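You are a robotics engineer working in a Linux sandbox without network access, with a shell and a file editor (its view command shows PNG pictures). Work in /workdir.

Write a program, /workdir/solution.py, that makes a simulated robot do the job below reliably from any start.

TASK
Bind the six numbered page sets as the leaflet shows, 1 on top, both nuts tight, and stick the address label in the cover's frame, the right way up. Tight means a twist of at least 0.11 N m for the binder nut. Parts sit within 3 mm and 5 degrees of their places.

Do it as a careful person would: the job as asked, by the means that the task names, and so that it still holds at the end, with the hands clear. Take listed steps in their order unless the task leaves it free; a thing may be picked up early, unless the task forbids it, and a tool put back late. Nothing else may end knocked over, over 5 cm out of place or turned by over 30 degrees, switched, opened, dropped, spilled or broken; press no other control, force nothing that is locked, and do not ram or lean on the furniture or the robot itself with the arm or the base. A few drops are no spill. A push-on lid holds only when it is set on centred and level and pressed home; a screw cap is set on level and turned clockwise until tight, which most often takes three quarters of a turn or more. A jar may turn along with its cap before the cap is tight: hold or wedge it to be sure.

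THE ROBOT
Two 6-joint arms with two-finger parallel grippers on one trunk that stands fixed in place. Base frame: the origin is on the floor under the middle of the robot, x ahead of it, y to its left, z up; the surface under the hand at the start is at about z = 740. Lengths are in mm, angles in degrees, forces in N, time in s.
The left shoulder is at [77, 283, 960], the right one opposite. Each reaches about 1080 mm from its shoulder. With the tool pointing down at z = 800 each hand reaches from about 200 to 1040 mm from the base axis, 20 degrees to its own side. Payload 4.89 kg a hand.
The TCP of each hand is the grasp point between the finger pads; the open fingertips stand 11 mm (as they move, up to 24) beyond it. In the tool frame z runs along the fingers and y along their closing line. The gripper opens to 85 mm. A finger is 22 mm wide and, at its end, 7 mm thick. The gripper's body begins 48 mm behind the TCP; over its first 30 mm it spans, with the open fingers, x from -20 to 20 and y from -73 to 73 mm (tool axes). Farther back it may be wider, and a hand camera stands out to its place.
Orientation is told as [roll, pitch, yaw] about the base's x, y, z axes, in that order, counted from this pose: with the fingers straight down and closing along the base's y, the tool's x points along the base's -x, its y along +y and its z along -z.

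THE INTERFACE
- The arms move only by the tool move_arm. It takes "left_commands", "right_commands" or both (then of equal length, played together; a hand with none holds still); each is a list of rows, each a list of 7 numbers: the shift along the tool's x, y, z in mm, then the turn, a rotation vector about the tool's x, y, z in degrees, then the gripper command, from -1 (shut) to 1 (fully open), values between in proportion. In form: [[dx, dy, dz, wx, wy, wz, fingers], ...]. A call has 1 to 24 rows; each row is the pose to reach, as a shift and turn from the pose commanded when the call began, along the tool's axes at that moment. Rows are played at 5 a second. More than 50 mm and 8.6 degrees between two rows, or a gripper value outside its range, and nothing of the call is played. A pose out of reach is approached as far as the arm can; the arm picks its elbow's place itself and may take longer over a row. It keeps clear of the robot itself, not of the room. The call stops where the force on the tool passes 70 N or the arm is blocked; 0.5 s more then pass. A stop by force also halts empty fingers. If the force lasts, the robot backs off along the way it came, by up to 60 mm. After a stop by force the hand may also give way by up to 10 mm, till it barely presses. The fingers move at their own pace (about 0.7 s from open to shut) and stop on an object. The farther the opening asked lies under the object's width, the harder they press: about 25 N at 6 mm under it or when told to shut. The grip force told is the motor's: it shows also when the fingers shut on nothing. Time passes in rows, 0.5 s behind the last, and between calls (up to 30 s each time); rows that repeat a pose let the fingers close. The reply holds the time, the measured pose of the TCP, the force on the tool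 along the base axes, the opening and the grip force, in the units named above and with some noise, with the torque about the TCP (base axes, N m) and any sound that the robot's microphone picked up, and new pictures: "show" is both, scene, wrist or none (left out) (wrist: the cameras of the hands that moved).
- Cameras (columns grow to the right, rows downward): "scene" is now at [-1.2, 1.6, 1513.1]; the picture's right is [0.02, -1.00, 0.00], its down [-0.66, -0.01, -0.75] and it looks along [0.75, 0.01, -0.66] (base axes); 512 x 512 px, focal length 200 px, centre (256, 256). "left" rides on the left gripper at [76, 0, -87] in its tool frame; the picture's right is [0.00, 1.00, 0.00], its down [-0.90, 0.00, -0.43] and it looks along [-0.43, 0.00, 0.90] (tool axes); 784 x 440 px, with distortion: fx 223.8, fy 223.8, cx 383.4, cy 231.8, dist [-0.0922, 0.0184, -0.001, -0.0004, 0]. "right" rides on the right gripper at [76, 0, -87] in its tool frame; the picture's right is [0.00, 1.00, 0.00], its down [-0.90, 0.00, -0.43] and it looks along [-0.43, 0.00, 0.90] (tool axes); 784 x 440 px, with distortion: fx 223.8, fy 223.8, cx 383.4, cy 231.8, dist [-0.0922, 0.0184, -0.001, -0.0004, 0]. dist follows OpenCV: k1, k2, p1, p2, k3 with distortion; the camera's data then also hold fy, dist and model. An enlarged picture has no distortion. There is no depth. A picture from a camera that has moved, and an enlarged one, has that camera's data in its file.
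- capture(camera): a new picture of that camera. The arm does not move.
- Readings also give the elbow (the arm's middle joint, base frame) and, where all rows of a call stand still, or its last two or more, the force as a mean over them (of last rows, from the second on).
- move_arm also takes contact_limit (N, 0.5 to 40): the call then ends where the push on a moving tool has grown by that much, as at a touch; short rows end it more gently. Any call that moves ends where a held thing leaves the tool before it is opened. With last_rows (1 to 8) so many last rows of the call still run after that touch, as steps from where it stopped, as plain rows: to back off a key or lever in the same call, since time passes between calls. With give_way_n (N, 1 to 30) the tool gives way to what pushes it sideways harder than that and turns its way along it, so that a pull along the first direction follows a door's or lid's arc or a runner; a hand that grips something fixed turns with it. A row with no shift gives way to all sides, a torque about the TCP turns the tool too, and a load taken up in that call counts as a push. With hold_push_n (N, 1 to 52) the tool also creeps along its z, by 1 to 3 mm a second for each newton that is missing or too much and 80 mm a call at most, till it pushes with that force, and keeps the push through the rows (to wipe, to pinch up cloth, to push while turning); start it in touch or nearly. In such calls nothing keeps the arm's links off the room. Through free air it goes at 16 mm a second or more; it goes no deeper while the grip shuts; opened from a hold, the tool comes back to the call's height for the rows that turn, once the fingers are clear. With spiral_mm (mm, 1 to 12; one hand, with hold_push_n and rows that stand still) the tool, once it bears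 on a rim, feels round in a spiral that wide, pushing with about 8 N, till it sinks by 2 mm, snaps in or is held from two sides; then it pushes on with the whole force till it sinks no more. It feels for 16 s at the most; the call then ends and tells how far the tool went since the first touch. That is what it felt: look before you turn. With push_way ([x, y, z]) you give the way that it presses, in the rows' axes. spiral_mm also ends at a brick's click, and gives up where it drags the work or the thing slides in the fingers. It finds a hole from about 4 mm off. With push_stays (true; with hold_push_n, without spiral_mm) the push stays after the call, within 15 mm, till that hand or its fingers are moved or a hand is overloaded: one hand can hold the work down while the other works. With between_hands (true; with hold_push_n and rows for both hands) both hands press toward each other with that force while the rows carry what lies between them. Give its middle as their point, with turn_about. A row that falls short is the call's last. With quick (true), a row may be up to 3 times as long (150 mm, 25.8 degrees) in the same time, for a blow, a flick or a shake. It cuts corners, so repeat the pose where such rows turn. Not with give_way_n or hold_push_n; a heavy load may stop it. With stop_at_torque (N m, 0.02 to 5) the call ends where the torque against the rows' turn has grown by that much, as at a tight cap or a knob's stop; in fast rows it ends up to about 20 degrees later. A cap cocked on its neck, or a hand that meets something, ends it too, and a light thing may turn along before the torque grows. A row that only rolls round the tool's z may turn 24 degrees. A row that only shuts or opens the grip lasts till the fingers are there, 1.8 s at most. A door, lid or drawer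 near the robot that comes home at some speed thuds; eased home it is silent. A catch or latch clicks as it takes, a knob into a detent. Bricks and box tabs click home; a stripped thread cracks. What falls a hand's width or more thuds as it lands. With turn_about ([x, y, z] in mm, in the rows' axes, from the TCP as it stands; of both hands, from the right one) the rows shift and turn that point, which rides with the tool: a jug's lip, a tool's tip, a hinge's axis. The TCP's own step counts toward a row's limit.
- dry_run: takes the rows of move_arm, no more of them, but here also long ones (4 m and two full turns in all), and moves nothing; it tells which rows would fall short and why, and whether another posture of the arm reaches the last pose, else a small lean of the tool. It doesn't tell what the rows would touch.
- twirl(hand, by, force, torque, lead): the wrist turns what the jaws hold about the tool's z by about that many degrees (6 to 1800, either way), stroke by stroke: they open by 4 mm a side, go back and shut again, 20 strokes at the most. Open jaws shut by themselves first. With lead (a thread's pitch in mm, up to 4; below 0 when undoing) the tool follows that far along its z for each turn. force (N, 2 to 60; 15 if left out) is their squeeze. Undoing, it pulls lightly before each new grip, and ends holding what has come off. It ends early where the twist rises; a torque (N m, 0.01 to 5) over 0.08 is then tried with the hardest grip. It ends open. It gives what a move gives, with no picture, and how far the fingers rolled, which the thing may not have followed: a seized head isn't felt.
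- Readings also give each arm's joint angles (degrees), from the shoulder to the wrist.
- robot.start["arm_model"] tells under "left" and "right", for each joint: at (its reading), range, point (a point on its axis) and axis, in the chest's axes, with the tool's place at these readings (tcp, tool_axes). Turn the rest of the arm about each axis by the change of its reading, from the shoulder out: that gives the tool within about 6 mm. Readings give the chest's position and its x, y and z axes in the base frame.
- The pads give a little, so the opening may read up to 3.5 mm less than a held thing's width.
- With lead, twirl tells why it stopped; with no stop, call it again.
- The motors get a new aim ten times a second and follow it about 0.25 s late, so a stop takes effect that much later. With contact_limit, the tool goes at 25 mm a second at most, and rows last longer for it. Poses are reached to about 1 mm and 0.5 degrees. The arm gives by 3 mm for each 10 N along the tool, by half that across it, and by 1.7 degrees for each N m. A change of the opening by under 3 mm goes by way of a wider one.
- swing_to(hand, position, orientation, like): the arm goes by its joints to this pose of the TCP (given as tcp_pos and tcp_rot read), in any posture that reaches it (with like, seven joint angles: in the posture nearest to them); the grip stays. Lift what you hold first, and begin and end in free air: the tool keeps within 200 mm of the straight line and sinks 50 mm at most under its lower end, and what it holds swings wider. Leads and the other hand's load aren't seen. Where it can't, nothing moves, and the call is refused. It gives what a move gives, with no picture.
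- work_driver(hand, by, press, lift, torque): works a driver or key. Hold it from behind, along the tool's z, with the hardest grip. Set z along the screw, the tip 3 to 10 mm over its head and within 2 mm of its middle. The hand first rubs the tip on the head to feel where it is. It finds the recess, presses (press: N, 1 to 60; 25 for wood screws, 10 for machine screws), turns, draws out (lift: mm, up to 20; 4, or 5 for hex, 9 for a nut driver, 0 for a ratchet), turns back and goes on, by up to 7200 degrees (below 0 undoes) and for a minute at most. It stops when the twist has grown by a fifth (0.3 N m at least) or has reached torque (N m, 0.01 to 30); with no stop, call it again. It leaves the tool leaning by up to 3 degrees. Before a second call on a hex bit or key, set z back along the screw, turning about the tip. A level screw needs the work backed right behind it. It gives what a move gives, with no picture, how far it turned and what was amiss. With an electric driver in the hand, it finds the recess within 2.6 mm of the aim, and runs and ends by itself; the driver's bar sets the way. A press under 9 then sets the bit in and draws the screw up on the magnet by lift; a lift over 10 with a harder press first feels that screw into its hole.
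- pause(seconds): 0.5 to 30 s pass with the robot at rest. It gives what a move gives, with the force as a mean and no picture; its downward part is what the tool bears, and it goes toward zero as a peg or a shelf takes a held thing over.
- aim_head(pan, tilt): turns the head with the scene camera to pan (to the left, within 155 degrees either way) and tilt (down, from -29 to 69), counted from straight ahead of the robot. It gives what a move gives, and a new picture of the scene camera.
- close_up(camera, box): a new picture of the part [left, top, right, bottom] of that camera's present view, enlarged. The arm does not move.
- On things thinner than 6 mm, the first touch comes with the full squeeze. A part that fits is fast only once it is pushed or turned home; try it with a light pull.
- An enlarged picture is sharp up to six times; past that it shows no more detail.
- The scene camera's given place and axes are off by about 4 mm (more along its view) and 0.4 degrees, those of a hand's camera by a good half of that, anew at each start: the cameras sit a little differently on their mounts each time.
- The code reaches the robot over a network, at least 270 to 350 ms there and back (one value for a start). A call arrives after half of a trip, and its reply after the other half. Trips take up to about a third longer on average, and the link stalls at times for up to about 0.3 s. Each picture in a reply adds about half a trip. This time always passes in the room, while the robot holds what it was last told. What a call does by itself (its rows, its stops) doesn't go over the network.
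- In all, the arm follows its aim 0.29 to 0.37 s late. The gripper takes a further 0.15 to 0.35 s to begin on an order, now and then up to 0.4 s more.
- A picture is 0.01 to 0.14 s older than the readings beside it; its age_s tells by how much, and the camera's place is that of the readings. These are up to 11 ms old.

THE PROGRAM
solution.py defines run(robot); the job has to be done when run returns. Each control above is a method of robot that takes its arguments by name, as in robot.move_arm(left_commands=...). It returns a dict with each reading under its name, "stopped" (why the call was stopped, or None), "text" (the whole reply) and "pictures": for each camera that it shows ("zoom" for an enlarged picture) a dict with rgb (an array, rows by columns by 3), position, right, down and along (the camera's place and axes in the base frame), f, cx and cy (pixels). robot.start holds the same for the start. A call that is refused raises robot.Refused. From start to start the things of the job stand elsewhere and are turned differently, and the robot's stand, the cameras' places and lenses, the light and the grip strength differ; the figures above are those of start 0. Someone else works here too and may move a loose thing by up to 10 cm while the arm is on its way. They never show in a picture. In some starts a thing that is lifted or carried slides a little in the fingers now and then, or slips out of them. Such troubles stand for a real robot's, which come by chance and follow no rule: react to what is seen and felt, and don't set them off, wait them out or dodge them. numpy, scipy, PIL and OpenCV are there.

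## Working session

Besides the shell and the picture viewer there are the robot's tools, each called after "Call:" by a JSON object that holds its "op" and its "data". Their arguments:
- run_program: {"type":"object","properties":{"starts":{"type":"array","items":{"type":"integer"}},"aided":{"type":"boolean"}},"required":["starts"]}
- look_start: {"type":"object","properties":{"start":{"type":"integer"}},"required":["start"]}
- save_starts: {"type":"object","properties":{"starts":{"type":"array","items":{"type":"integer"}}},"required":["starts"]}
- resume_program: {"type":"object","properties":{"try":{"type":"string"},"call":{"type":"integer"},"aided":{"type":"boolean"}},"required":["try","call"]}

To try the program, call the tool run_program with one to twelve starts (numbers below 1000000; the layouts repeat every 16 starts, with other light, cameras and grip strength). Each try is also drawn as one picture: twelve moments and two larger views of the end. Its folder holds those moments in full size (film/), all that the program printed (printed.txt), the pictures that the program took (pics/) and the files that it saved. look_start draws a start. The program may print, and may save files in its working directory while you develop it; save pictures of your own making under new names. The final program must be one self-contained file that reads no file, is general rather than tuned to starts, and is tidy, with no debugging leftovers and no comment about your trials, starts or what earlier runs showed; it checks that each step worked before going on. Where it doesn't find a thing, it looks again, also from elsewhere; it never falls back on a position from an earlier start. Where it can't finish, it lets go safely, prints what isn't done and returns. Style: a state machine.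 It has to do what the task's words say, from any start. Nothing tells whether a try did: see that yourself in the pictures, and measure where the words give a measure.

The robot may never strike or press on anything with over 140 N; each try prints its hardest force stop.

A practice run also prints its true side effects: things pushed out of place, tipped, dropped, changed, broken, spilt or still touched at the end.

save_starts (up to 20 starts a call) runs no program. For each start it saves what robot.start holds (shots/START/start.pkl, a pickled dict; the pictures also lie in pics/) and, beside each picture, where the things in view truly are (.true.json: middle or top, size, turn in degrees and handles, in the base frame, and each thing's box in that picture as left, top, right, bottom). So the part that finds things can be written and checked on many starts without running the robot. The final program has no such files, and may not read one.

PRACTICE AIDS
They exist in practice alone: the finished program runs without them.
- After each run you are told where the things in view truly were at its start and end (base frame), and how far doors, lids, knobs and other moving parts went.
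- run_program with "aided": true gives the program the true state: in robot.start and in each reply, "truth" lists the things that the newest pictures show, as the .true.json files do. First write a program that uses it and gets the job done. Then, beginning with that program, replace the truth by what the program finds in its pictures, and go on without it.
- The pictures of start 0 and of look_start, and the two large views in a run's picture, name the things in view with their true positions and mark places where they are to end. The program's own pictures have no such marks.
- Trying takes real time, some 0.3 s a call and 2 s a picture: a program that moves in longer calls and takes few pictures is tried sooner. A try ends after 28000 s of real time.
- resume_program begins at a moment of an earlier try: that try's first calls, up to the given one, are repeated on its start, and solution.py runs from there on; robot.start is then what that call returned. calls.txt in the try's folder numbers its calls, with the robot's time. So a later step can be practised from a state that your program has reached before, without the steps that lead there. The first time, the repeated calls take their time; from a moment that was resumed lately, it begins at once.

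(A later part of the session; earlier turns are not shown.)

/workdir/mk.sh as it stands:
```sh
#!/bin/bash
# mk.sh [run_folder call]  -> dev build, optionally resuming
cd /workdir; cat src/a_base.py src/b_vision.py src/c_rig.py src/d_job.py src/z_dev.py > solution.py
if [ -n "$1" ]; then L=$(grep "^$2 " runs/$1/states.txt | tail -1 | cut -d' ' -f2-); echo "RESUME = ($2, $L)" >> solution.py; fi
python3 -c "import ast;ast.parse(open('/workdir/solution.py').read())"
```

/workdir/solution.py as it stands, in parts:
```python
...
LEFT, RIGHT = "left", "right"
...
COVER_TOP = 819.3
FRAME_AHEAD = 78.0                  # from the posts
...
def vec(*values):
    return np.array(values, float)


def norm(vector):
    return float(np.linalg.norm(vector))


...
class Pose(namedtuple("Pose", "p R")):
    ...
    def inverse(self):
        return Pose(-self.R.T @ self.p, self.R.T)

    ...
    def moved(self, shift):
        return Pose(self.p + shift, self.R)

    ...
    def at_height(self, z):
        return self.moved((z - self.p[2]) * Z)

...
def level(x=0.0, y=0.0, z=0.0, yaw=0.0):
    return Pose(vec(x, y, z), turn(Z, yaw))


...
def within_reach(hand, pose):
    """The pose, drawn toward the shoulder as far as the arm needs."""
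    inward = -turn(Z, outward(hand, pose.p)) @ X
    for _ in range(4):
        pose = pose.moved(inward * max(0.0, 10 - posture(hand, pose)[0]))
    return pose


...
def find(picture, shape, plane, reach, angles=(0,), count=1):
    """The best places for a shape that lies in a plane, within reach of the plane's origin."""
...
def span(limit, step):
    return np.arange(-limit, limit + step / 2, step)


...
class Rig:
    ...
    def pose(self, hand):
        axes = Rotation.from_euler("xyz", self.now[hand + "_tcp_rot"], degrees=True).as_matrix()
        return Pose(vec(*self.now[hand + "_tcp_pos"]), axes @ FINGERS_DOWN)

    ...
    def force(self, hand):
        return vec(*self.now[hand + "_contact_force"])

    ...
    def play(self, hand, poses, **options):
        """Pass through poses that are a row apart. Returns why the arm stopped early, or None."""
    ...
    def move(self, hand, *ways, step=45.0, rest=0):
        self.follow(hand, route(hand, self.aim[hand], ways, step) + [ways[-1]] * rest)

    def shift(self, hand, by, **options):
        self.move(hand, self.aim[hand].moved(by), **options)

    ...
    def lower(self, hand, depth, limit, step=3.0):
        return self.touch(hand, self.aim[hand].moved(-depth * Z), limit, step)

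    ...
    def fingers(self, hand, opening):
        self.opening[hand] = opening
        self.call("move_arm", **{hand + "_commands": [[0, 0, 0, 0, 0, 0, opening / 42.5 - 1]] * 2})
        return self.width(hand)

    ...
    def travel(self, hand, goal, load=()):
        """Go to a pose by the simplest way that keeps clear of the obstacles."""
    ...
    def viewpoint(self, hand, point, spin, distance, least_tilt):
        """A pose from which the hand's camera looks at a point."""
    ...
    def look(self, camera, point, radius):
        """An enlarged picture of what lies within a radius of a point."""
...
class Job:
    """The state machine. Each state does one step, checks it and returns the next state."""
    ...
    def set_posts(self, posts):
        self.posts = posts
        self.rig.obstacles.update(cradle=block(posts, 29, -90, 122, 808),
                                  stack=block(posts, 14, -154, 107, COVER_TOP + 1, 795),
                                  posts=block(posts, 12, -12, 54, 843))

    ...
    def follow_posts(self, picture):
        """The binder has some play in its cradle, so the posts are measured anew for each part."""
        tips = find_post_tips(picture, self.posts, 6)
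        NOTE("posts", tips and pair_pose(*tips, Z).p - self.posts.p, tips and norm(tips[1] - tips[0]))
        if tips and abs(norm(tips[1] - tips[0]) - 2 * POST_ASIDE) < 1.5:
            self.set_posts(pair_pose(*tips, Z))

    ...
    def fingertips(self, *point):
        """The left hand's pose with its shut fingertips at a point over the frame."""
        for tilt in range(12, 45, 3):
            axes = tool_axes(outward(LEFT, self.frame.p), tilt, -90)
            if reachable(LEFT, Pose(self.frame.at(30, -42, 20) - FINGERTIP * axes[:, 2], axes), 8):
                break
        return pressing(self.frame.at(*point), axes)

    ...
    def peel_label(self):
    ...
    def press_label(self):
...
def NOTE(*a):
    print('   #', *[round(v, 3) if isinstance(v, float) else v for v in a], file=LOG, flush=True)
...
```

View /workdir/runs/048_start206/film.png

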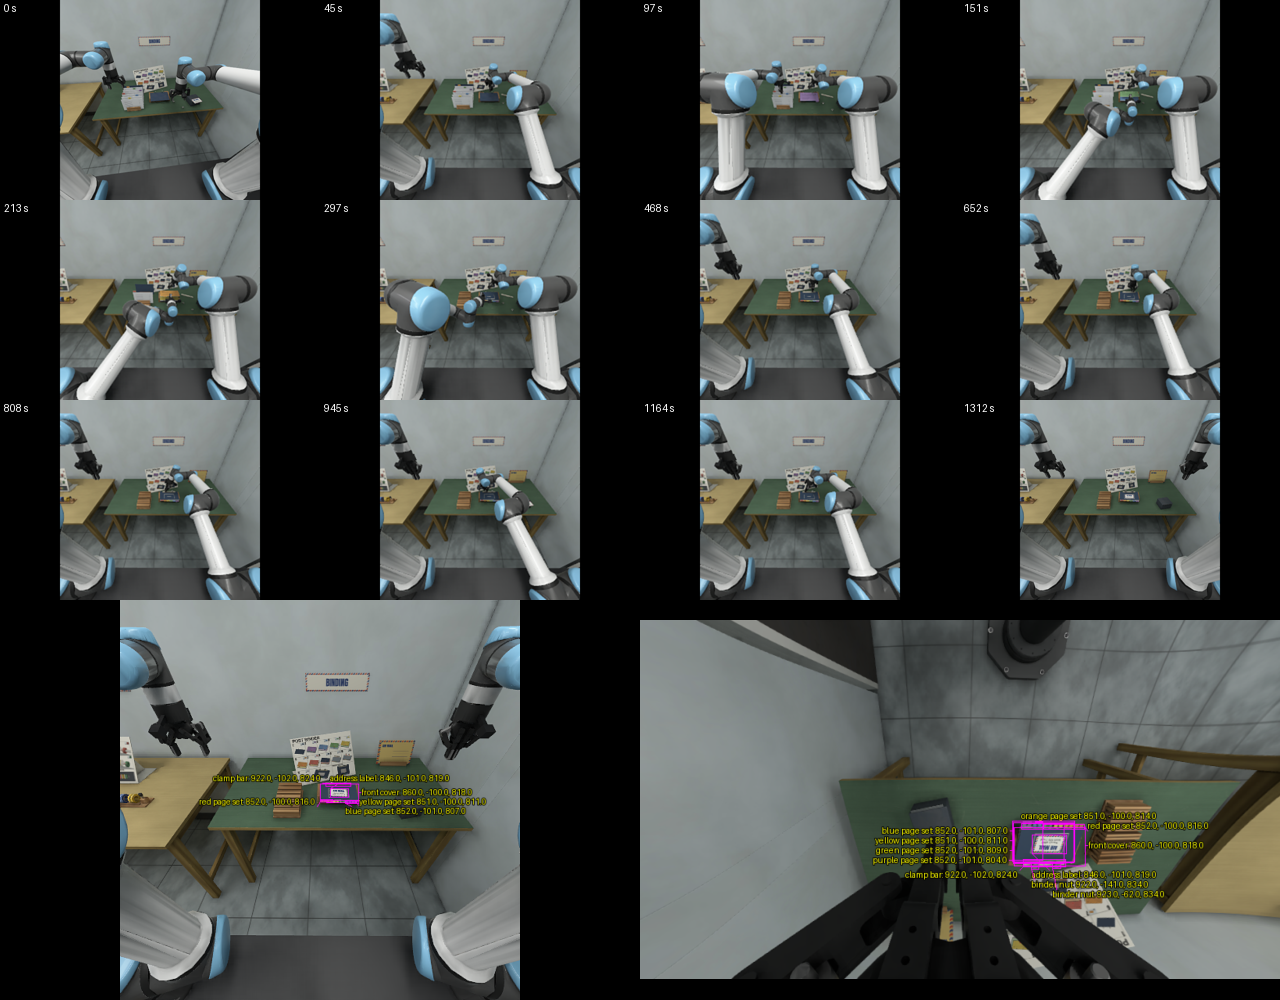

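```bash
cd /workdir/runs; for d in 048_start*; do echo "== $d"; sed -n '/== peel_label/,$p' $d/log.txt | grep -E '# (print|end|frame|label again)' | cut -c1-100 | tr '\n' ' ' | sed 's/   */ /g'; echo; done; sed -n '/== lay_label/,/== press_label/p' 048_start206/log.txt | grep -v -E 'T (red|orange|yellow|green|blue|purple|binder nut|clamp)' | cut -c1-190
```

```text
== 048_start200
 # label again 1.011 [-0.17 -0.32 0. ] 1.0 # frame 0.915 [-1.46 1.87 0. ] -2.0 # print 1.257 [-1.13 -0.69 1.5 ] 0.5 # print 1.265 [-0.37 0.95 1.5 ] 0.0 # frame 0.932 [1.56 1.05 0. ] -2.0 # end 1.194 [-0.84 1.06 0.3 ] -1.0 
== 048_start201
 # label again 1.18 [-0.44 -0.12 0. ] 1.0 # frame 0.927 [0.05 2.26 0. ] -1.0 # print 1.123 [-1.28 1.36 1.5 ] 0.5 # print 1.115 [0.24 0.07 1.5 ] 0.0 # frame 0.94 [2.48 0.71 0. ] 0.0 # end 1.074 [ 0.68 -0.93 0.3 ] -0.5 
== 048_start202
 # label again 1.14 [ 0.03 -0.53 0. ] 0.0 # frame 0.919 [0.95 0.01 0. ] 0.0 # print 1.184 [0.01 1.33 1.5 ] 0.0 # frame 0.948 [ 1.16 -1.15 0. ] 0.0 # end 1.111 [ 1.59 -1.08 0.3 ] -0.5 
== 048_start203
 # label again 0.946 [0.66 0.89 0. ] 0.0 # frame 0.955 [-1.12 3.7 0. ] -1.5 # print 1.273 [-1.5 1.45 1.5 ] 0.0 # print 1.275 [-0.46 0.48 1.5 ] -0.5 # frame 0.949 [1.52 3.19 0. ] -1.0 # end 1.223 [-1.5 0.35 0.3 ] -1.0 
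== 048_start204
 # label again 1.156 [-0.05 -0.46 0. ] 0.0 # frame 0.911 [-0.65 2.74 0. ] -2.0 # print 1.24 [-0.22 1.52 1.5 ] 0.0 # frame 0.913 [5.5 1.37 0. ] 0.0 # end 1.198 [-1.34 1.42 0.3 ] -1.5 
== 048_start205
 # label again 1.188 [0.24 0.22 0. ] 0.0 # frame 0.927 [0.57 0.95 0. ] -0.5 # print 1.17 [-0.83 1.46 1.5 ] 0.5 # print 1.168 [-0.8 0.55 1.5 ] 0.0 # frame 0.932 [ 2.14 -0.25 0. ] 0.0 # end 1.126 [-1.34 0.39 0.3 ] -0.5 
== 048_start206
 # label again 1.117 [ 0.08 -0.06 0. ] 0.0 # frame 0.949 [-0.79 2.31 0. ] -1.5 # print 1.227 [0.85 0.69 1.5 ] -1.0 # frame 0.919 [0.48 0.78 0. ] -0.5 # end 1.187 [ 1.97 -0.45 0.3 ] -2.0 
== 048_start207
 # label again 1.146 [0.88 1.32 0. ] -1.0 # frame 0.955 [-1.02 3. 0. ] -1.0 # print 1.233 [0.93 2.62 1.5 ] 0.5 # print 1.227 [-0.24 0.32 1.5 ] 0.0 # frame 0.968 [0.73 1.32 0. ] 0.0 # end 1.185 [ 0.3 -1.16 0.3 ] -0.5 
== 048_start208
 # label again 1.154 [-0.68 -0.47 0. ] 0.0 # frame 0.911 [0.1 2.01 0. ] -1.5 # print 1.313 [2.76 0.68 1.5 ] 0.0 # print 1.314 [-1.93 0.62 1.5 ] -0.5 # print 1.303 [-0.33 0.92 1.5 ] -0.5 # frame 0.911 [3.68 0.83 0. ] 0.0 # end 1.273 [-1.04 0.87 0.3 ] -1.0 
== 048_start209
 # label again 1.023 [ 0.34 -0.21 0. ] 0.0 # frame 0.937 [-0.6 2.22 0. ] -2.0 # print 1.234 [-0.48 0.62 1.5 ] -1.5 # frame 0.924 [7.74 1.49 0. ] 0.0 # end 1.207 [-1.28 0.85 0.3 ] -2.0 
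== 048_start210
 # label again 1.122 [ 0.29 -0.34 0. ] 0.0 # frame 0.917 [-0.07 2.24 0. ] -1.5 # print 1.237 [1.91 1.28 1.5 ] 0.5 # print 1.223 [-0.52 -0.39 1.5 ] 0.0 # print 1.238 [-0.83 1.84 1.5 ] 0.0 # print 1.239 [0.07 1.01 1.5 ] -0.5 # frame 0.883 [0.94 1.38 0. ] -0.5 # end 1.179 [-0.83 1.07 0.3 ] -2.0 
== 048_start211
 # label again 0.915 [0.46 0.36 0. ] 0.0 # frame 0.901 [-0.47 2. 0. ] -1.0 # print 1.234 [0.91 0.79 1.5 ] 1.0 # frame 0.892 [1.08 1.05 0. ] -0.5 # end 1.164 [ 1.62 -0.28 0.3 ] 0.5 
== lay_label after call 635
636 1224.4 l 23 [813.4, -81.2, 927.2] [9.1, 15.3, 177.7] F [-0.2, -0.3, -1.0] T [0.02, 0.03, 0.01] w 85.5 0.0 
      T address label (719.0, -499.0, 873.0) -73.0 31 [850.0, 896.0]
637 1225.8 pause 
638 1225.8 close_up left [813.3, -80.9, 927.1] [9.3, 15.3, 177.8]
   # frame 0.949 [-0.79  2.31  0.  ] -1.5
639 1229.8 r 11 [799.5, -141.6, 873.9] [-72.0, 0.1, 88.1] F [0.1, -0.5, 0.3] T [0.0, 0.01, -0.01] w 0.5 26.0 
      T address label (839.0, -98.0, 853.0) -88.0 27 [832.0, 874.0]
640 1232.2 r 7 [800.6, -142.8, 838.8] [-72.0, 0.1, 88.1] F [-0.9, 0.0, 1.1] T [-0.01, -0.03, -0.01] w 0.5 26.7 
      T address label (844.0, -98.0, 828.0) -92.0 12 [819.0, 837.0]
641 1233.5 pause 
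642 1233.5 close_up left [813.4, -81.1, 927.0] [9.3, 15.3, 177.8]
   # print 1.227 [0.85 0.69 1.5 ] -1.0
643 1238.7 l 10 [847.7, -78.1, 859.8] [17.8, -0.1, -123.6] F [-1.0, -0.7, 0.4] T [0.03, -0.02, 0.04] w 0.2 27.5 
644 1241.1 l 8 [847.7, -78.3, 845.3] [17.9, -0.2, -123.6] F [0.3, 0.4, 1.1] T [-0.02, -0.02, -0.01] w 0.2 27.9 stopped in row 8 (left hand): the force on the tool changed by as much as was a
      T address label (844.0, -98.0, 828.0) -93.0 16 [819.0, 836.0]
645 1243.7 l 8 [849.8, -79.8, 844.2] [18.1, -0.4, -123.8] F [-6.8, 5.1, 18.2] T [-0.1, 0.19, -0.08] w 0.2 27.0 
      T address label (845.0, -99.0, 827.0) -93.0 12 [819.0, 835.0]
646 1246.5 r 2 [801.5, -143.2, 837.7] [-71.6, 0.5, 87.6] F [0.7, -1.0, 3.3] T [-0.05, -0.06, -0.02] w 4.1 0.8 
      T address label (845.0, -99.0, 828.0) -93.0 3 [819.0, 837.0]
647 1252.4 r 24 [788.8, -168.2, 838.6] [-72.1, 0.0, 88.1] F [0.5, -0.1, 0.2] T [-0.02, -0.02, -0.01] w 5.0 0.1 
      T address label (845.0, -100.0, 821.0) -93.0 3 [819.0, 822.0]
648 1255.3 r 5 [694.8, -263.8, 930.0] [-72.1, 0.0, 88.1] F [-0.4, -0.1, 0.2] T [-0.02, 0.01, 0.01] w 5.0 0.0 
      T address label (845.0, -101.0, 820.0) -93.0 3 [819.0, 822.0]
== press_label after call 648
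```

```bash
cd /workdir/runs; sed -n '/== lay_label/,/== press_label/p' 048_start204/log.txt | grep -v -E 'T (red|orange|yellow|green|blue|purple|binder nut|clamp)' | cut -c1-190; ls 048_start206/pics | tail -12
```

```text
== lay_label after call 606
607 1236.3 l 22 [757.5, 63.6, 927.6] [9.2, 15.3, -175.6] F [1.0, -0.2, 0.1] T [-0.02, -0.01, -0.01] w 85.1 0.1 
      T address label (872.0, -254.0, 874.0) -84.0 31 [852.0, 897.0]
608 1237.8 pause 
609 1237.8 close_up left [757.5, 63.7, 927.8] [9.2, 15.3, -175.6]
   # frame 0.911 [-0.65  2.74  0.  ] -2.0
610 1241.7 r 10 [747.8, 7.6, 872.9] [-72.1, 0.0, 88.1] F [0.6, 0.1, -0.9] T [0.03, 0.0, -0.01] w 0.2 25.2 
      T address label (786.0, 53.0, 852.0) -87.0 27 [831.0, 873.0]
611 1244.0 r 6 [748.7, 5.9, 838.1] [-72.2, 0.1, 88.2] F [-0.3, -0.1, 0.3] T [0.0, -0.03, 0.0] w 0.2 25.3 
      T address label (790.0, 52.0, 828.0) -91.0 12 [819.0, 836.0]
612 1245.3 pause 
613 1245.3 close_up left [757.3, 63.8, 927.9] [9.2, 15.3, -175.6]
   # print 1.24 [-0.22  1.52  1.5 ] 0.0
614 1250.6 l 10 [799.3, 69.7, 860.7] [11.9, 0.0, -116.9] F [-0.5, 0.6, -0.5] T [-0.04, 0.01, 0.02] w 0.1 25.4 
      T address label (790.0, 52.0, 828.0) -92.0 12 [819.0, 836.0]
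615 1253.1 l 8 [799.4, 70.1, 845.9] [11.9, 0.0, -116.9] F [1.2, 0.0, 0.4] T [-0.02, -0.02, 0.0] w 0.1 25.7 stopped in row 8 (left hand): the force on the tool changed by as much as was asked
      T address label (790.0, 52.0, 828.0) -90.0 14 [819.0, 836.0]
616 1255.8 l 8 [802.0, 68.8, 843.2] [12.3, -0.1, -117.0] F [-4.2, 1.1, 18.4] T [-0.09, 0.09, 0.01] w 0.1 25.0 
      T address label (790.0, 51.0, 828.0) -93.0 24 [819.0, 837.0]
617 1257.4 r 2 [748.5, 5.4, 838.3] [-72.1, 0.2, 88.4] F [0.4, -0.6, 0.6] T [-0.02, 0.0, -0.03] w 4.9 0.0 
      T address label (790.0, 52.0, 828.0) -93.0 10 [819.0, 837.0]
618 1264.1 r 24 [736.9, -19.5, 838.1] [-72.1, 0.2, 88.4] F [-0.6, 0.5, 2.2] T [0.03, -0.03, -0.03] w 4.9 0.1 
      T address label (790.0, 52.0, 824.0) -93.0 9 [819.0, 830.0]
619 1266.2 r 5 [641.7, -117.0, 926.9] [-72.1, 0.2, 88.6] F [-0.2, 0.6, -1.1] T [0.01, -0.02, 0.02] w 4.9 0.1 
== press_label after call 619
681_zoom.json
681_zoom.png
683_zoom.json
683_zoom.png
687_zoom.json
687_zoom.png
695_zoom.json
695_zoom.png
699_zoom.json
699_zoom.png
725_zoom.json
725_zoom.png
```

```bash
cd /workdir/runs; ls | sed 's/_start.*//' | uniq -c | tail -14; for d in 037_start* 039_start* 04[0-6]_start*; do r=$(sed -n '/== lay_label/,$p' $d/log.txt 2>/dev/null| grep -E '# (print|end)' | tail -2 | cut -c1-100 | tr '\n' ' ' | sed 's/   */ /g'); [ -n "$r" ] && echo "$d $r"; done; ls ../dev; ls 039_start55 2>/dev/null
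```

```text
      6 035
     12 036
     12 037
      1 038
     12 039
      3 040
      6 041
     12 042
      9 043
      6 044
      8 045
      8 046
      8 047
     12 048
037_start12  # end 1.158 [-1.79 -1.24 0.3 ] -6.0 # end 1.155 [-1.8 -1.08 0.3 ] -6.0 
037_start16  # print 1.239 [-0.16 0.91 1.5 ] 0.0 # end 1.207 [ 0.49 -0.21 0.3 ] -2.0 
037_start18  # print 1.244 [-0.54 0.86 1.5 ] 0.0 # end 1.187 [ 0.05 -0.04 0.3 ] -0.5 
037_start20  # print 1.303 [-0.07 1.22 1.5 ] 0.5 # end 1.284 [0.92 0.05 0.3 ] 0.5 
037_start3  # print 1.232 [-0.29 1.18 1.5 ] 0.5 # end 1.193 [0.13 0.42 0.3 ] -0.5 
037_start38  # print 1.228 [-0.26 1.18 1.5 ] 0.5 # end 1.19 [-0.02 -0.35 0.3 ] -1.0 
037_start40  # print 1.254 [-0.25 1.35 1.5 ] -1.0 # end 1.226 [0.02 0.37 0.3 ] -1.5 
037_start43  # print 1.267 [0.08 1.45 1.5 ] 0.0 # end 1.208 [0.57 0.58 0.3 ] 0.5 
037_start45  # print 1.197 [-0.08 1.8 1.5 ] 0.0 # end 1.14 [-0.16 1.06 0.3 ] -0.5 
037_start47  # print 1.245 [-0.11 0.58 1.5 ] 0.5 # end 1.189 [ 0.25 -0.86 0.3 ] -2.0 
037_start5  # print 1.209 [-0.75 0.61 1.5 ] 0.5 # end 1.15 [-0.31 -0.36 0.3 ] 0.0 
039_start49  # print 1.23 [-0.85 1.31 1.5 ] 0.5 # end 1.209 [-0.43 0.43 0.3 ] 0.5 
039_start50  # print 1.221 [-0.88 0.9 1.5 ] 0.5 # end 1.19 [-0.3 0.04 0.3 ] 0.0 
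039_start52  # print 1.236 [-0.21 1.08 1.5 ] 0.0 # end 1.188 [ 0.59 -0.25 0.3 ] 0.0 
039_start56  # print 1.186 [-1.18 0.52 1.5 ] 0.0 # end 1.142 [-0.8 -0.54 0.3 ] 0.0 
039_start58  # print 1.194 [0.28 0.95 1.5 ] 0.5 # end 1.135 [ 1.42 -0.92 0.3 ] -0.5 
039_start60  # end 1.183 [-1.67 -2.5 0.3 ] -1.0 # end 1.183 [-1.68 -2.51 0.3 ] -1.0 
039_start62  # print 1.168 [-0.77 1.68 1.5 ] -0.5 # end 1.105 [0.18 0.44 0.3 ] -1.0 
039_start63  # print 1.27 [-0.04 0.88 1.5 ] -1.0 # end 1.225 [ 0.81 -0.73 0.3 ] -1.0 
039_start73  # print 1.228 [-0.36 0.62 1.5 ] 0.0 # end 1.179 [ 0.85 -0.84 0.3 ] -2.0 
039_start77  # print 1.102 [0.03 0.75 1.5 ] 0.5 # end 1.071 [ 0.35 -0.54 0.3 ] -1.0 
b_vision_drawn.py
d_job_drawn.py
droplog.py
e1.py
e10.py
e11.py
e12.py
e13.py
e14.py
e15.py
e16.py
e17.py
e18.py
e19.py
e2.py
e3.py
e4.py
e5.py
e6.py
e7.py
e8.py
e9.py
ed.py
exp_drop.py
exp_flip.py
exp_grip.py
exp_label2.py
exp_nuts.py
exp_peel.py
kin.py
lablog.py
lg.sh
lib.py
lib2.py
mock.py
mont.py
nutlog.py
nuts.pkl
off.py
ov.py
probe.py
t1.py
t10.py
t11.py
t12.py
t13.py
t14.py
t15.py
t16.py
t17.py
t18.py
t19.py
t2.py
t20.py
t21.py
t22.py
t23.py
t24.py
t25.py
t26.py
t27.py
t28.py
t29.py
t3.py
t30.py
t31.py
t32.py
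t33.py
t34.py
t35.py
t36.py
t37.py
t38.py
t39.py
t4.py
t40.py
t41.py
t43.py
t44.py
t45.py
t46.py
t47.py
t48.py
t49.py
t5.py
t50.py
t51.py
t52.py
t53.py
t54.py
t55.py
t56.py
t6.py
t7.py
t8.py
t9.py
truth.py
vis.py
calls.txt
film
film.png
log.txt
pics
printed.txt
solution.py
states.txt
```

```bash
cd /workdir/runs; for d in 048_start*; do echo "== $d $(sed -n '/== lay_label/,$p' $d/log.txt | grep -E '# (print|end)' | tail -2 | cut -c1-100 | tr '\n' ' ' | sed 's/   */ /g')";  sed -n '/== lay_label/,/== press_label/p' $d/log.txt | grep -E '^[0-9]+ [0-9.]+ l ' | tail -2 | cut -c1-100; done
```

```text
== 048_start200  # print 1.265 [-0.37 0.95 1.5 ] 0.0 # end 1.194 [-0.84 1.06 0.3 ] -1.0 
602 1192.8 l 8 [797.4, 69.0, 845.8] [12.0, -0.1, -116.6] F [0.5, -0.2, 1.3] T [-0.06, 0.0, 0.03] w 0
603 1195.5 l 8 [800.8, 68.1, 843.5] [12.5, -0.3, -116.7] F [-2.5, 2.0, 17.9] T [-0.14, 0.15, -0.04] 
== 048_start201  # print 1.115 [0.24 0.07 1.5 ] 0.0 # end 1.074 [ 0.68 -0.93 0.3 ] -0.5 
633 1197.0 l 8 [798.5, 20.7, 845.8] [12.1, 0.0, -120.0] F [0.6, 0.1, 1.1] T [-0.03, -0.01, -0.01] w 
634 1199.5 l 8 [799.0, 20.2, 845.1] [12.4, -0.3, -119.8] F [-6.9, 4.3, 19.0] T [-0.14, 0.19, -0.08] 
== 048_start202  # print 1.184 [0.01 1.33 1.5 ] 0.0 # end 1.111 [ 1.59 -1.08 0.3 ] -0.5 
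597 1196.7 l 8 [800.7, -177.4, 845.0] [24.2, 0.1, -129.9] F [0.6, 0.1, 0.3] T [-0.03, -0.04, 0.03] w
598 1199.2 l 8 [803.1, -179.6, 843.7] [24.5, 0.0, -130.1] F [-6.0, 5.0, 17.5] T [-0.11, 0.11, -0.17]
== 048_start203  # print 1.275 [-0.46 0.48 1.5 ] -0.5 # end 1.223 [-1.5 0.35 0.3 ] -1.0 
598 1197.9 l 8 [851.8, -31.3, 845.4] [12.3, 0.0, -120.7] F [1.0, 1.6, 0.2] T [-0.02, 0.0, -0.01] w 0
599 1200.5 l 8 [854.5, -32.4, 843.1] [12.6, 0.1, -120.7] F [-4.5, 5.2, 18.8] T [0.02, 0.12, -0.1] w 
== 048_start204  # print 1.24 [-0.22 1.52 1.5 ] 0.0 # end 1.198 [-1.34 1.42 0.3 ] -1.5 
615 1253.1 l 8 [799.4, 70.1, 845.9] [11.9, 0.0, -116.9] F [1.2, 0.0, 0.4] T [-0.02, -0.02, 0.0] w 0.
616 1255.8 l 8 [802.0, 68.8, 843.2] [12.3, -0.1, -117.0] F [-4.2, 1.1, 18.4] T [-0.09, 0.09, 0.01] w
== 048_start205  # print 1.168 [-0.8 0.55 1.5 ] 0.0 # end 1.126 [-1.34 0.39 0.3 ] -0.5 
551 1087.1 l 8 [802.7, 19.3, 846.1] [12.1, -0.1, -120.0] F [0.2, -0.4, 0.8] T [0.0, 0.0, 0.05] w 0.0
552 1089.7 l 8 [805.7, 18.3, 843.5] [12.6, -0.1, -120.0] F [-0.8, 2.1, 18.6] T [-0.16, 0.08, 0.01] w
== 048_start206  # print 1.227 [0.85 0.69 1.5 ] -1.0 # end 1.187 [ 1.97 -0.45 0.3 ] -2.0 
644 1241.1 l 8 [847.7, -78.3, 845.3] [17.9, -0.2, -123.6] F [0.3, 0.4, 1.1] T [-0.02, -0.02, -0.01] 
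645 1243.7 l 8 [849.8, -79.8, 844.2] [18.1, -0.4, -123.8] F [-6.8, 5.1, 18.2] T [-0.1, 0.19, -0.08] 
== 048_start207  # print 1.227 [-0.24 0.32 1.5 ] 0.0 # end 1.185 [ 0.3 -1.16 0.3 ] -0.5 
588 1125.9 l 8 [800.9, -77.9, 845.2] [12.0, 0.1, -125.2] F [-0.1, -0.6, 1.3] T [0.02, -0.04, -0.03] 
589 1128.5 l 8 [802.7, -79.2, 844.4] [12.2, -0.1, -125.4] F [-6.8, 5.8, 18.5] T [-0.11, 0.19, -0.11]
== 048_start208  # print 1.303 [-0.33 0.92 1.5 ] -0.5 # end 1.273 [-1.04 0.87 0.3 ] -1.0 
590 1220.9 l 8 [801.3, 18.3, 846.2] [12.2, -0.1, -119.9] F [0.1, 0.6, 0.4] T [-0.01, -0.03, 0.0] w 0
591 1223.6 l 8 [804.6, 17.9, 843.5] [12.6, -0.2, -119.9] F [-2.8, 1.6, 19.3] T [-0.09, 0.15, -0.05] 
== 048_start209  # print 1.234 [-0.48 0.62 1.5 ] -1.5 # end 1.207 [-1.28 0.85 0.3 ] -2.0 
642 1381.8 l 8 [846.3, 120.6, 845.2] [12.0, 0.2, -112.6] F [0.5, 0.4, 1.1] T [0.01, 0.0, 0.03] w 0.0
643 1384.4 l 8 [848.3, 119.6, 843.3] [12.3, 0.1, -112.6] F [-4.4, 3.3, 18.8] T [-0.08, 0.14, -0.03] 
== 048_start210  # print 1.239 [0.07 1.01 1.5 ] -0.5 # end 1.179 [-0.83 1.07 0.3 ] -2.0 
599 1258.4 l 8 [801.7, 68.0, 846.0] [11.9, 0.0, -117.0] F [0.4, -0.1, 1.8] T [0.01, 0.0, 0.04] w 0.0
600 1261.1 l 8 [805.1, 67.0, 843.4] [12.3, -0.1, -117.0] F [-0.4, 1.2, 18.3] T [-0.11, 0.04, 0.03] w
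== 048_start211  # print 1.234 [0.91 0.79 1.5 ] 1.0 # end 1.164 [ 1.62 -0.28 0.3 ] 0.5 
574 1127.2 l 8 [800.9, 20.0, 845.6] [11.9, 0.1, -119.7] F [0.4, -0.1, 1.1] T [-0.02, 0.0, 0.03] w 0.
575 1129.8 l 8 [801.9, 19.5, 845.2] [12.1, -0.2, -119.9] F [-7.3, 2.4, 17.9] T [-0.13, 0.21, -0.09] 
```

```bash
cd /workdir/runs; sed -n '/def lay_label/,/def press_label/p' 039_start55/solution.py | tail -16; sed -n '/== lay_label/,/== press_label/p' 039_start60/log.txt | grep -v -E 'T (red|orange|yellow|green|blue|purple|binder nut|clamp)' | cut -c1-160 | tail -22;  sed -n '/== lay_label/,/== press_label/p' 039_start58/log.txt | grep -v -E 'T (red|orange|yellow|green|blue|purple|binder nut|clamp)' | cut -c1-160 | tail -14; cat ../dev/exp_label2.py
```

```text
                raise Setback("the label is not in the fingers")
            if norm(label.pose.p - wanted.p) < 1.0 and abs(label.pose.yaw - wanted.yaw) < 1.6:
                break
            aim = wanted @ label.pose.inverse() @ aim
        rig.opening[LEFT] = 0.0
        rig.move(LEFT, within_reach(LEFT, self.fingertips(0, 35, 70)), self.fingertips(0, 20, 16))
        if rig.lower(LEFT, 22, 3) is None:
            raise Setback("the fingertips do not meet the label")
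        rig.play(LEFT, [rig.aim[LEFT]] * 6, hold_push_n=10, push_stays=True)
        rig.fingers(RIGHT, 5)
        self.grasp, self.label_laid = None, True
        rig.shift(RIGHT, frame.R @ vec(-11, -26, 0), step=3)
        rig.move(RIGHT, rig.aim[RIGHT] @ level(z=-50), (rig.aim[RIGHT] @ level(z=-100)).moved(vec(0, -100, 60)))
        return self.press_label

    def press_label(self):
   # print 1.219 [2.15 0.21 1.5 ] 0.5
690 1305.5 r 2 [746.7, 8.2, 836.8] [-72.0, 0.2, 87.8] F [-0.2, 0.9, -0.7] T [0.03, 0.0, 0.04] w 0.2 
      T address label (789.0, 52.0, 827.0) -91.0 11 [819.0, 835.0]
691 1306.9 pause 
692 1306.9 close_up left [759.9, 64.1, 926.2] [8.9, 15.5, -175.7]
   # print 1.219 [-2.06  1.04  1.5 ] 0.0
693 1310.1 r 1 [747.8, 8.3, 837.0] [-72.0, 0.2, 87.8] F [1.3, -0.2, -0.2] T [0.02, 0.03, 0.03] w 0.2 
      T address label (790.0, 52.0, 827.0) -91.0 11 [819.0, 835.0]
694 1311.5 pause 
695 1311.5 close_up left [759.9, 64.1, 926.2] [8.9, 15.5, -175.7]
   # print 1.211 [-1.3   1.22  1.5 ] -0.5
696 1316.6 l 10 [792.6, 71.2, 859.1] [11.7, 0.2, -116.9] F [-0.1, -1.5, 0.7] T [-0.02, 0.01, 0.01] w 0.0 
697 1319.0 l 8 [793.5, 70.1, 845.4] [11.7, 0.2, -116.9] F [0.4, 1.0, 1.7] T [-0.01, 0.03, -0.01] w 0.0 stopped in row 8 (left hand): the force on the tool chang
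      T address label (790.0, 52.0, 827.0) -91.0 13 [819.0, 834.0]
698 1321.2 l 6 [793.6, 70.0, 844.9] [12.1, 0.0, -117.0] F [-2.3, 2.2, 8.6] T [-0.09, 0.1, -0.05] w 0.0 
      T address label (790.0, 51.0, 826.0) -92.0 12 [819.0, 834.0]
699 1323.2 r 2 [748.0, 8.1, 837.4] [-72.0, 0.3, 87.7] F [1.4, 0.1, 3.8] T [-0.04, -0.01, 0.0] w 3.3 
      T address label (790.0, 51.0, 828.0) -91.0 7 [819.0, 837.0]
700 1326.1 r 10 [735.6, -17.3, 837.1] [-72.0, 0.2, 87.8] F [-0.4, 1.6, 2.9] T [0.05, -0.05, 0.03] w 4.9 
      T address label (789.0, 48.0, 820.0) -92.0 0 [819.0, 822.0]
701 1328.1 r 5 [640.9, -113.1, 927.3] [-71.9, 0.3, 87.9] F [-0.1, -0.5, -0.2] T [0.04, 0.0, 0.01] w 4.9 
== press_label after call 701
534 1049.2 pause 
535 1049.2 close_up left [765.1, -176.5, 926.4] [9.5, 15.4, 171.1]
   # print 1.194 [0.28 0.95 1.5 ] 0.5
536 1053.8 l 10 [791.6, -175.6, 858.9] [24.0, 0.1, -130.2] F [-0.1, 0.2, 0.5] T [0.02, 0.0, -0.02] w 0.0 
537 1056.2 l 8 [791.4, -175.5, 844.5] [24.0, 0.0, -130.3] F [0.4, 0.3, 1.8] T [-0.02, -0.04, 0.07] w 0.0 stopped in row 8 (left hand): the force on the tool cha
      T address label (795.0, -198.0, 828.0) -91.0 17 [819.0, 836.0]
538 1058.4 l 6 [792.9, -176.5, 844.3] [24.0, 0.0, -130.4] F [-3.8, 3.8, 8.5] T [-0.02, 0.1, -0.05] w 0.0 
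      T address label (796.0, -199.0, 828.0) -92.0 16 [819.0, 836.0]
539 1059.8 r 2 [753.8, -242.5, 838.3] [-71.9, 0.1, 87.9] F [1.5, -0.5, -1.9] T [-0.01, 0.0, -0.01] w 3.7 
      T address label (796.0, -199.0, 829.0) -92.0 6 [819.0, 838.0]
540 1062.8 r 10 [741.3, -266.9, 838.7] [-71.9, 0.1, 88.0] F [-0.8, 0.5, 0.8] T [0.05, 0.0, 0.02] w 4.8 
      T address label (796.0, -199.0, 820.0) -92.0 0 [819.0, 821.0]
541 1064.7 r 5 [645.3, -364.1, 929.4] [-71.9, 0.0, 88.0] F [0.3, -0.7, 0.3] T [-0.01, 0.02, 0.04] w 4.8 
== press_label after call 541

import os
def pick_sheet(self):
    global COVER_TOP
    if hasattr(self, 'did'): return None
    self.did = True
    rig = self.rig; COVER_TOP = 802.0; self.set_posts(self.posts)
    self.peel_label()
    frame = self.frame = (self.posts @ level(-FRAME_AHEAD)).at_height(COVER_TOP)
    def watch():
        rig.opening[LEFT] = 85.0; rig.travel(LEFT, rig.viewpoint(LEFT, frame.p, -150, 215, 18))
        self.follow_posts(rig.look(LEFT, self.posts.p, 60))
    def rel(plane):
        return self.posts.inverse() @ find(rig.look(LEFT, frame.p, 70), self.print, plane, 22, span(15, 0.5))[0].pose
    watch()
    grip = self.grasp.grip; wanted = frame @ level(-0.4, 1.0, 1.5); aim = wanted @ level(z=8.5)
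    rig.move(RIGHT, aim @ level(-70, -60, 60) @ grip, aim @ level(z=36) @ grip); rig.move(RIGHT, aim @ grip, step=6)
    a = rel(wanted)
    V = int.from_bytes(os.urandom(2), 'big') % 2
    rig.opening[LEFT] = 0.0
    rig.move(LEFT, within_reach(LEFT, self.fingertips(6, 35, 70)), self.fingertips(6, 20, 16))
    rig.lower(LEFT, 22, 3)
    if V == 1:
        rig.play(LEFT, [rig.aim[LEFT]] * 6, **rig.pushing(LEFT, 12))
        for spot in ((6, 39), (24, 39), (24, 20), (24, 2), (6, 2)):
            rig.move(LEFT, rig.aim[LEFT].moved(9 * Z), *[self.fingertips(*spot, z) for z in (9, 4)], step=15)
            rig.play(LEFT, [rig.aim[LEFT]] * 6, **rig.pushing(LEFT, 12))
    rig.play(LEFT, [rig.aim[LEFT]] * 8, hold_push_n=20 if V == 0 else 15, push_stays=True)
    force = rig.now['right_finger_force']
    rig.fingers(RIGHT, 5)
    for k in range(6):
        rig.shift(RIGHT, frame.R @ vec(-11, -26, 0) / 6, step=2.5); NOTE('pull', rig.force(RIGHT), rig.force(LEFT))
    rig.move(RIGHT, rig.aim[RIGHT] @ level(z=-50), (rig.aim[RIGHT] @ level(z=-100)).moved(vec(0, -100, 60)))
    rig.move(LEFT, rig.aim[LEFT].moved(20 * Z), within_reach(LEFT, self.fingertips(0, 35, 70)))
    watch()
    b = rel(frame.moved(0.3 * Z))
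    rig.opening[LEFT] = 0.0
    rig.move(LEFT, within_reach(LEFT, self.fingertips(0, 35, 70)), self.fingertips(0, 20, 16))
    for aside in (20, 0, -20, -39, 39):
        rig.move(LEFT, rig.aim[LEFT].moved(8 * Z), *[self.fingertips(-6, aside, z) for z in (9, 2)], step=15)
        rig.wipe(LEFT, [self.fingertips(27, aside, 0)], 6)
    rig.move(LEFT, rig.aim[LEFT].moved(15 * Z), within_reach(LEFT, self.fingertips(0, 35, 70))); watch()
    c = rel(frame.moved(0.3 * Z))
    NOTE('RESULT', V, force, (b.p - a.p)[:2], b.yaw - a.yaw, (c.p - a.p)[:2], c.yaw - a.yaw)
    return None
Job.pick_sheet = pick_sheet
```

```bash
cd /workdir; cat > dev/exp_label3.py <<'E'

import os
def pick_sheet(self):
    global COVER_TOP
    if hasattr(self, 'did'): return None
    self.did = True
    rig = self.rig; COVER_TOP = 802.0; self.set_posts(self.posts)
    self.peel_label()
    frame = self.frame = (self.posts @ level(-FRAME_AHEAD)).at_height(COVER_TOP)
    def watch():
        rig.opening[LEFT] = 85.0; rig.travel(LEFT, rig.viewpoint(LEFT, frame.p, -150, 215, 18))
        self.follow_posts(rig.look(LEFT, self.posts.p, 60))
    def rel(plane):
        return self.posts.inverse() @ find(rig.look(LEFT, frame.p, 70), self.print, plane, 22, span(15, 0.5))[0].pose
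    watch()
    grip = self.grasp.grip; wanted = frame @ level(0, 0.6, 1.5); aim = wanted @ level(z=8.5)
    rig.move(RIGHT, aim @ level(-70, -60, 60) @ grip, aim @ level(z=36) @ grip); rig.move(RIGHT, aim @ grip, step=6)
    a = rel(wanted); p0 = self.posts.p
    rig.opening[LEFT] = 0.0
    rig.move(LEFT, within_reach(LEFT, self.fingertips(6, 35, 70)), self.fingertips(6, 20, 16))
    rig.lower(LEFT, 22, 3); q0 = rig.pose(LEFT).p
    way = Z - rig.aim[LEFT].R[2]
    rig.play(LEFT, [rig.aim[LEFT]] * 8, hold_push_n=20, push_stays=True, push_way=[float(v) for v in way / norm(way)])
    NOTE('PIN', rig.force(LEFT), rig.pose(LEFT).p - q0)
    rig.fingers(RIGHT, 5)
    rig.shift(RIGHT, frame.R @ vec(-11, -26, 0), step=1.2); NOTE('pull', rig.force(RIGHT), rig.force(LEFT))
    rig.move(RIGHT, rig.aim[RIGHT] @ level(z=-50), (rig.aim[RIGHT] @ level(z=-100)).moved(vec(0, -100, 60)))
    rig.move(LEFT, rig.aim[LEFT].moved(20 * Z), within_reach(LEFT, self.fingertips(0, 35, 70)))
    watch()
    b = rel(frame.moved(0.3 * Z)); p1 = self.posts.p
    rig.opening[LEFT] = 0.0
    rig.move(LEFT, within_reach(LEFT, self.fingertips(0, 35, 70)), self.fingertips(0, 20, 10))
    self.press_label(); watch()
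    c = rel(frame.moved(0.3 * Z))
    print('RESULT', (b.p - a.p)[:2], round(b.yaw - a.yaw, 1), (c.p - a.p)[:2], round(c.yaw - a.yaw, 1), 'binder', (p1 - p0)[:2], (self.posts.p - p0)[:2])
    return None
Job.pick_sheet = pick_sheet
E
./mk.sh; cat dev/exp_label3.py >> solution.py
```

```text
(no output)
```

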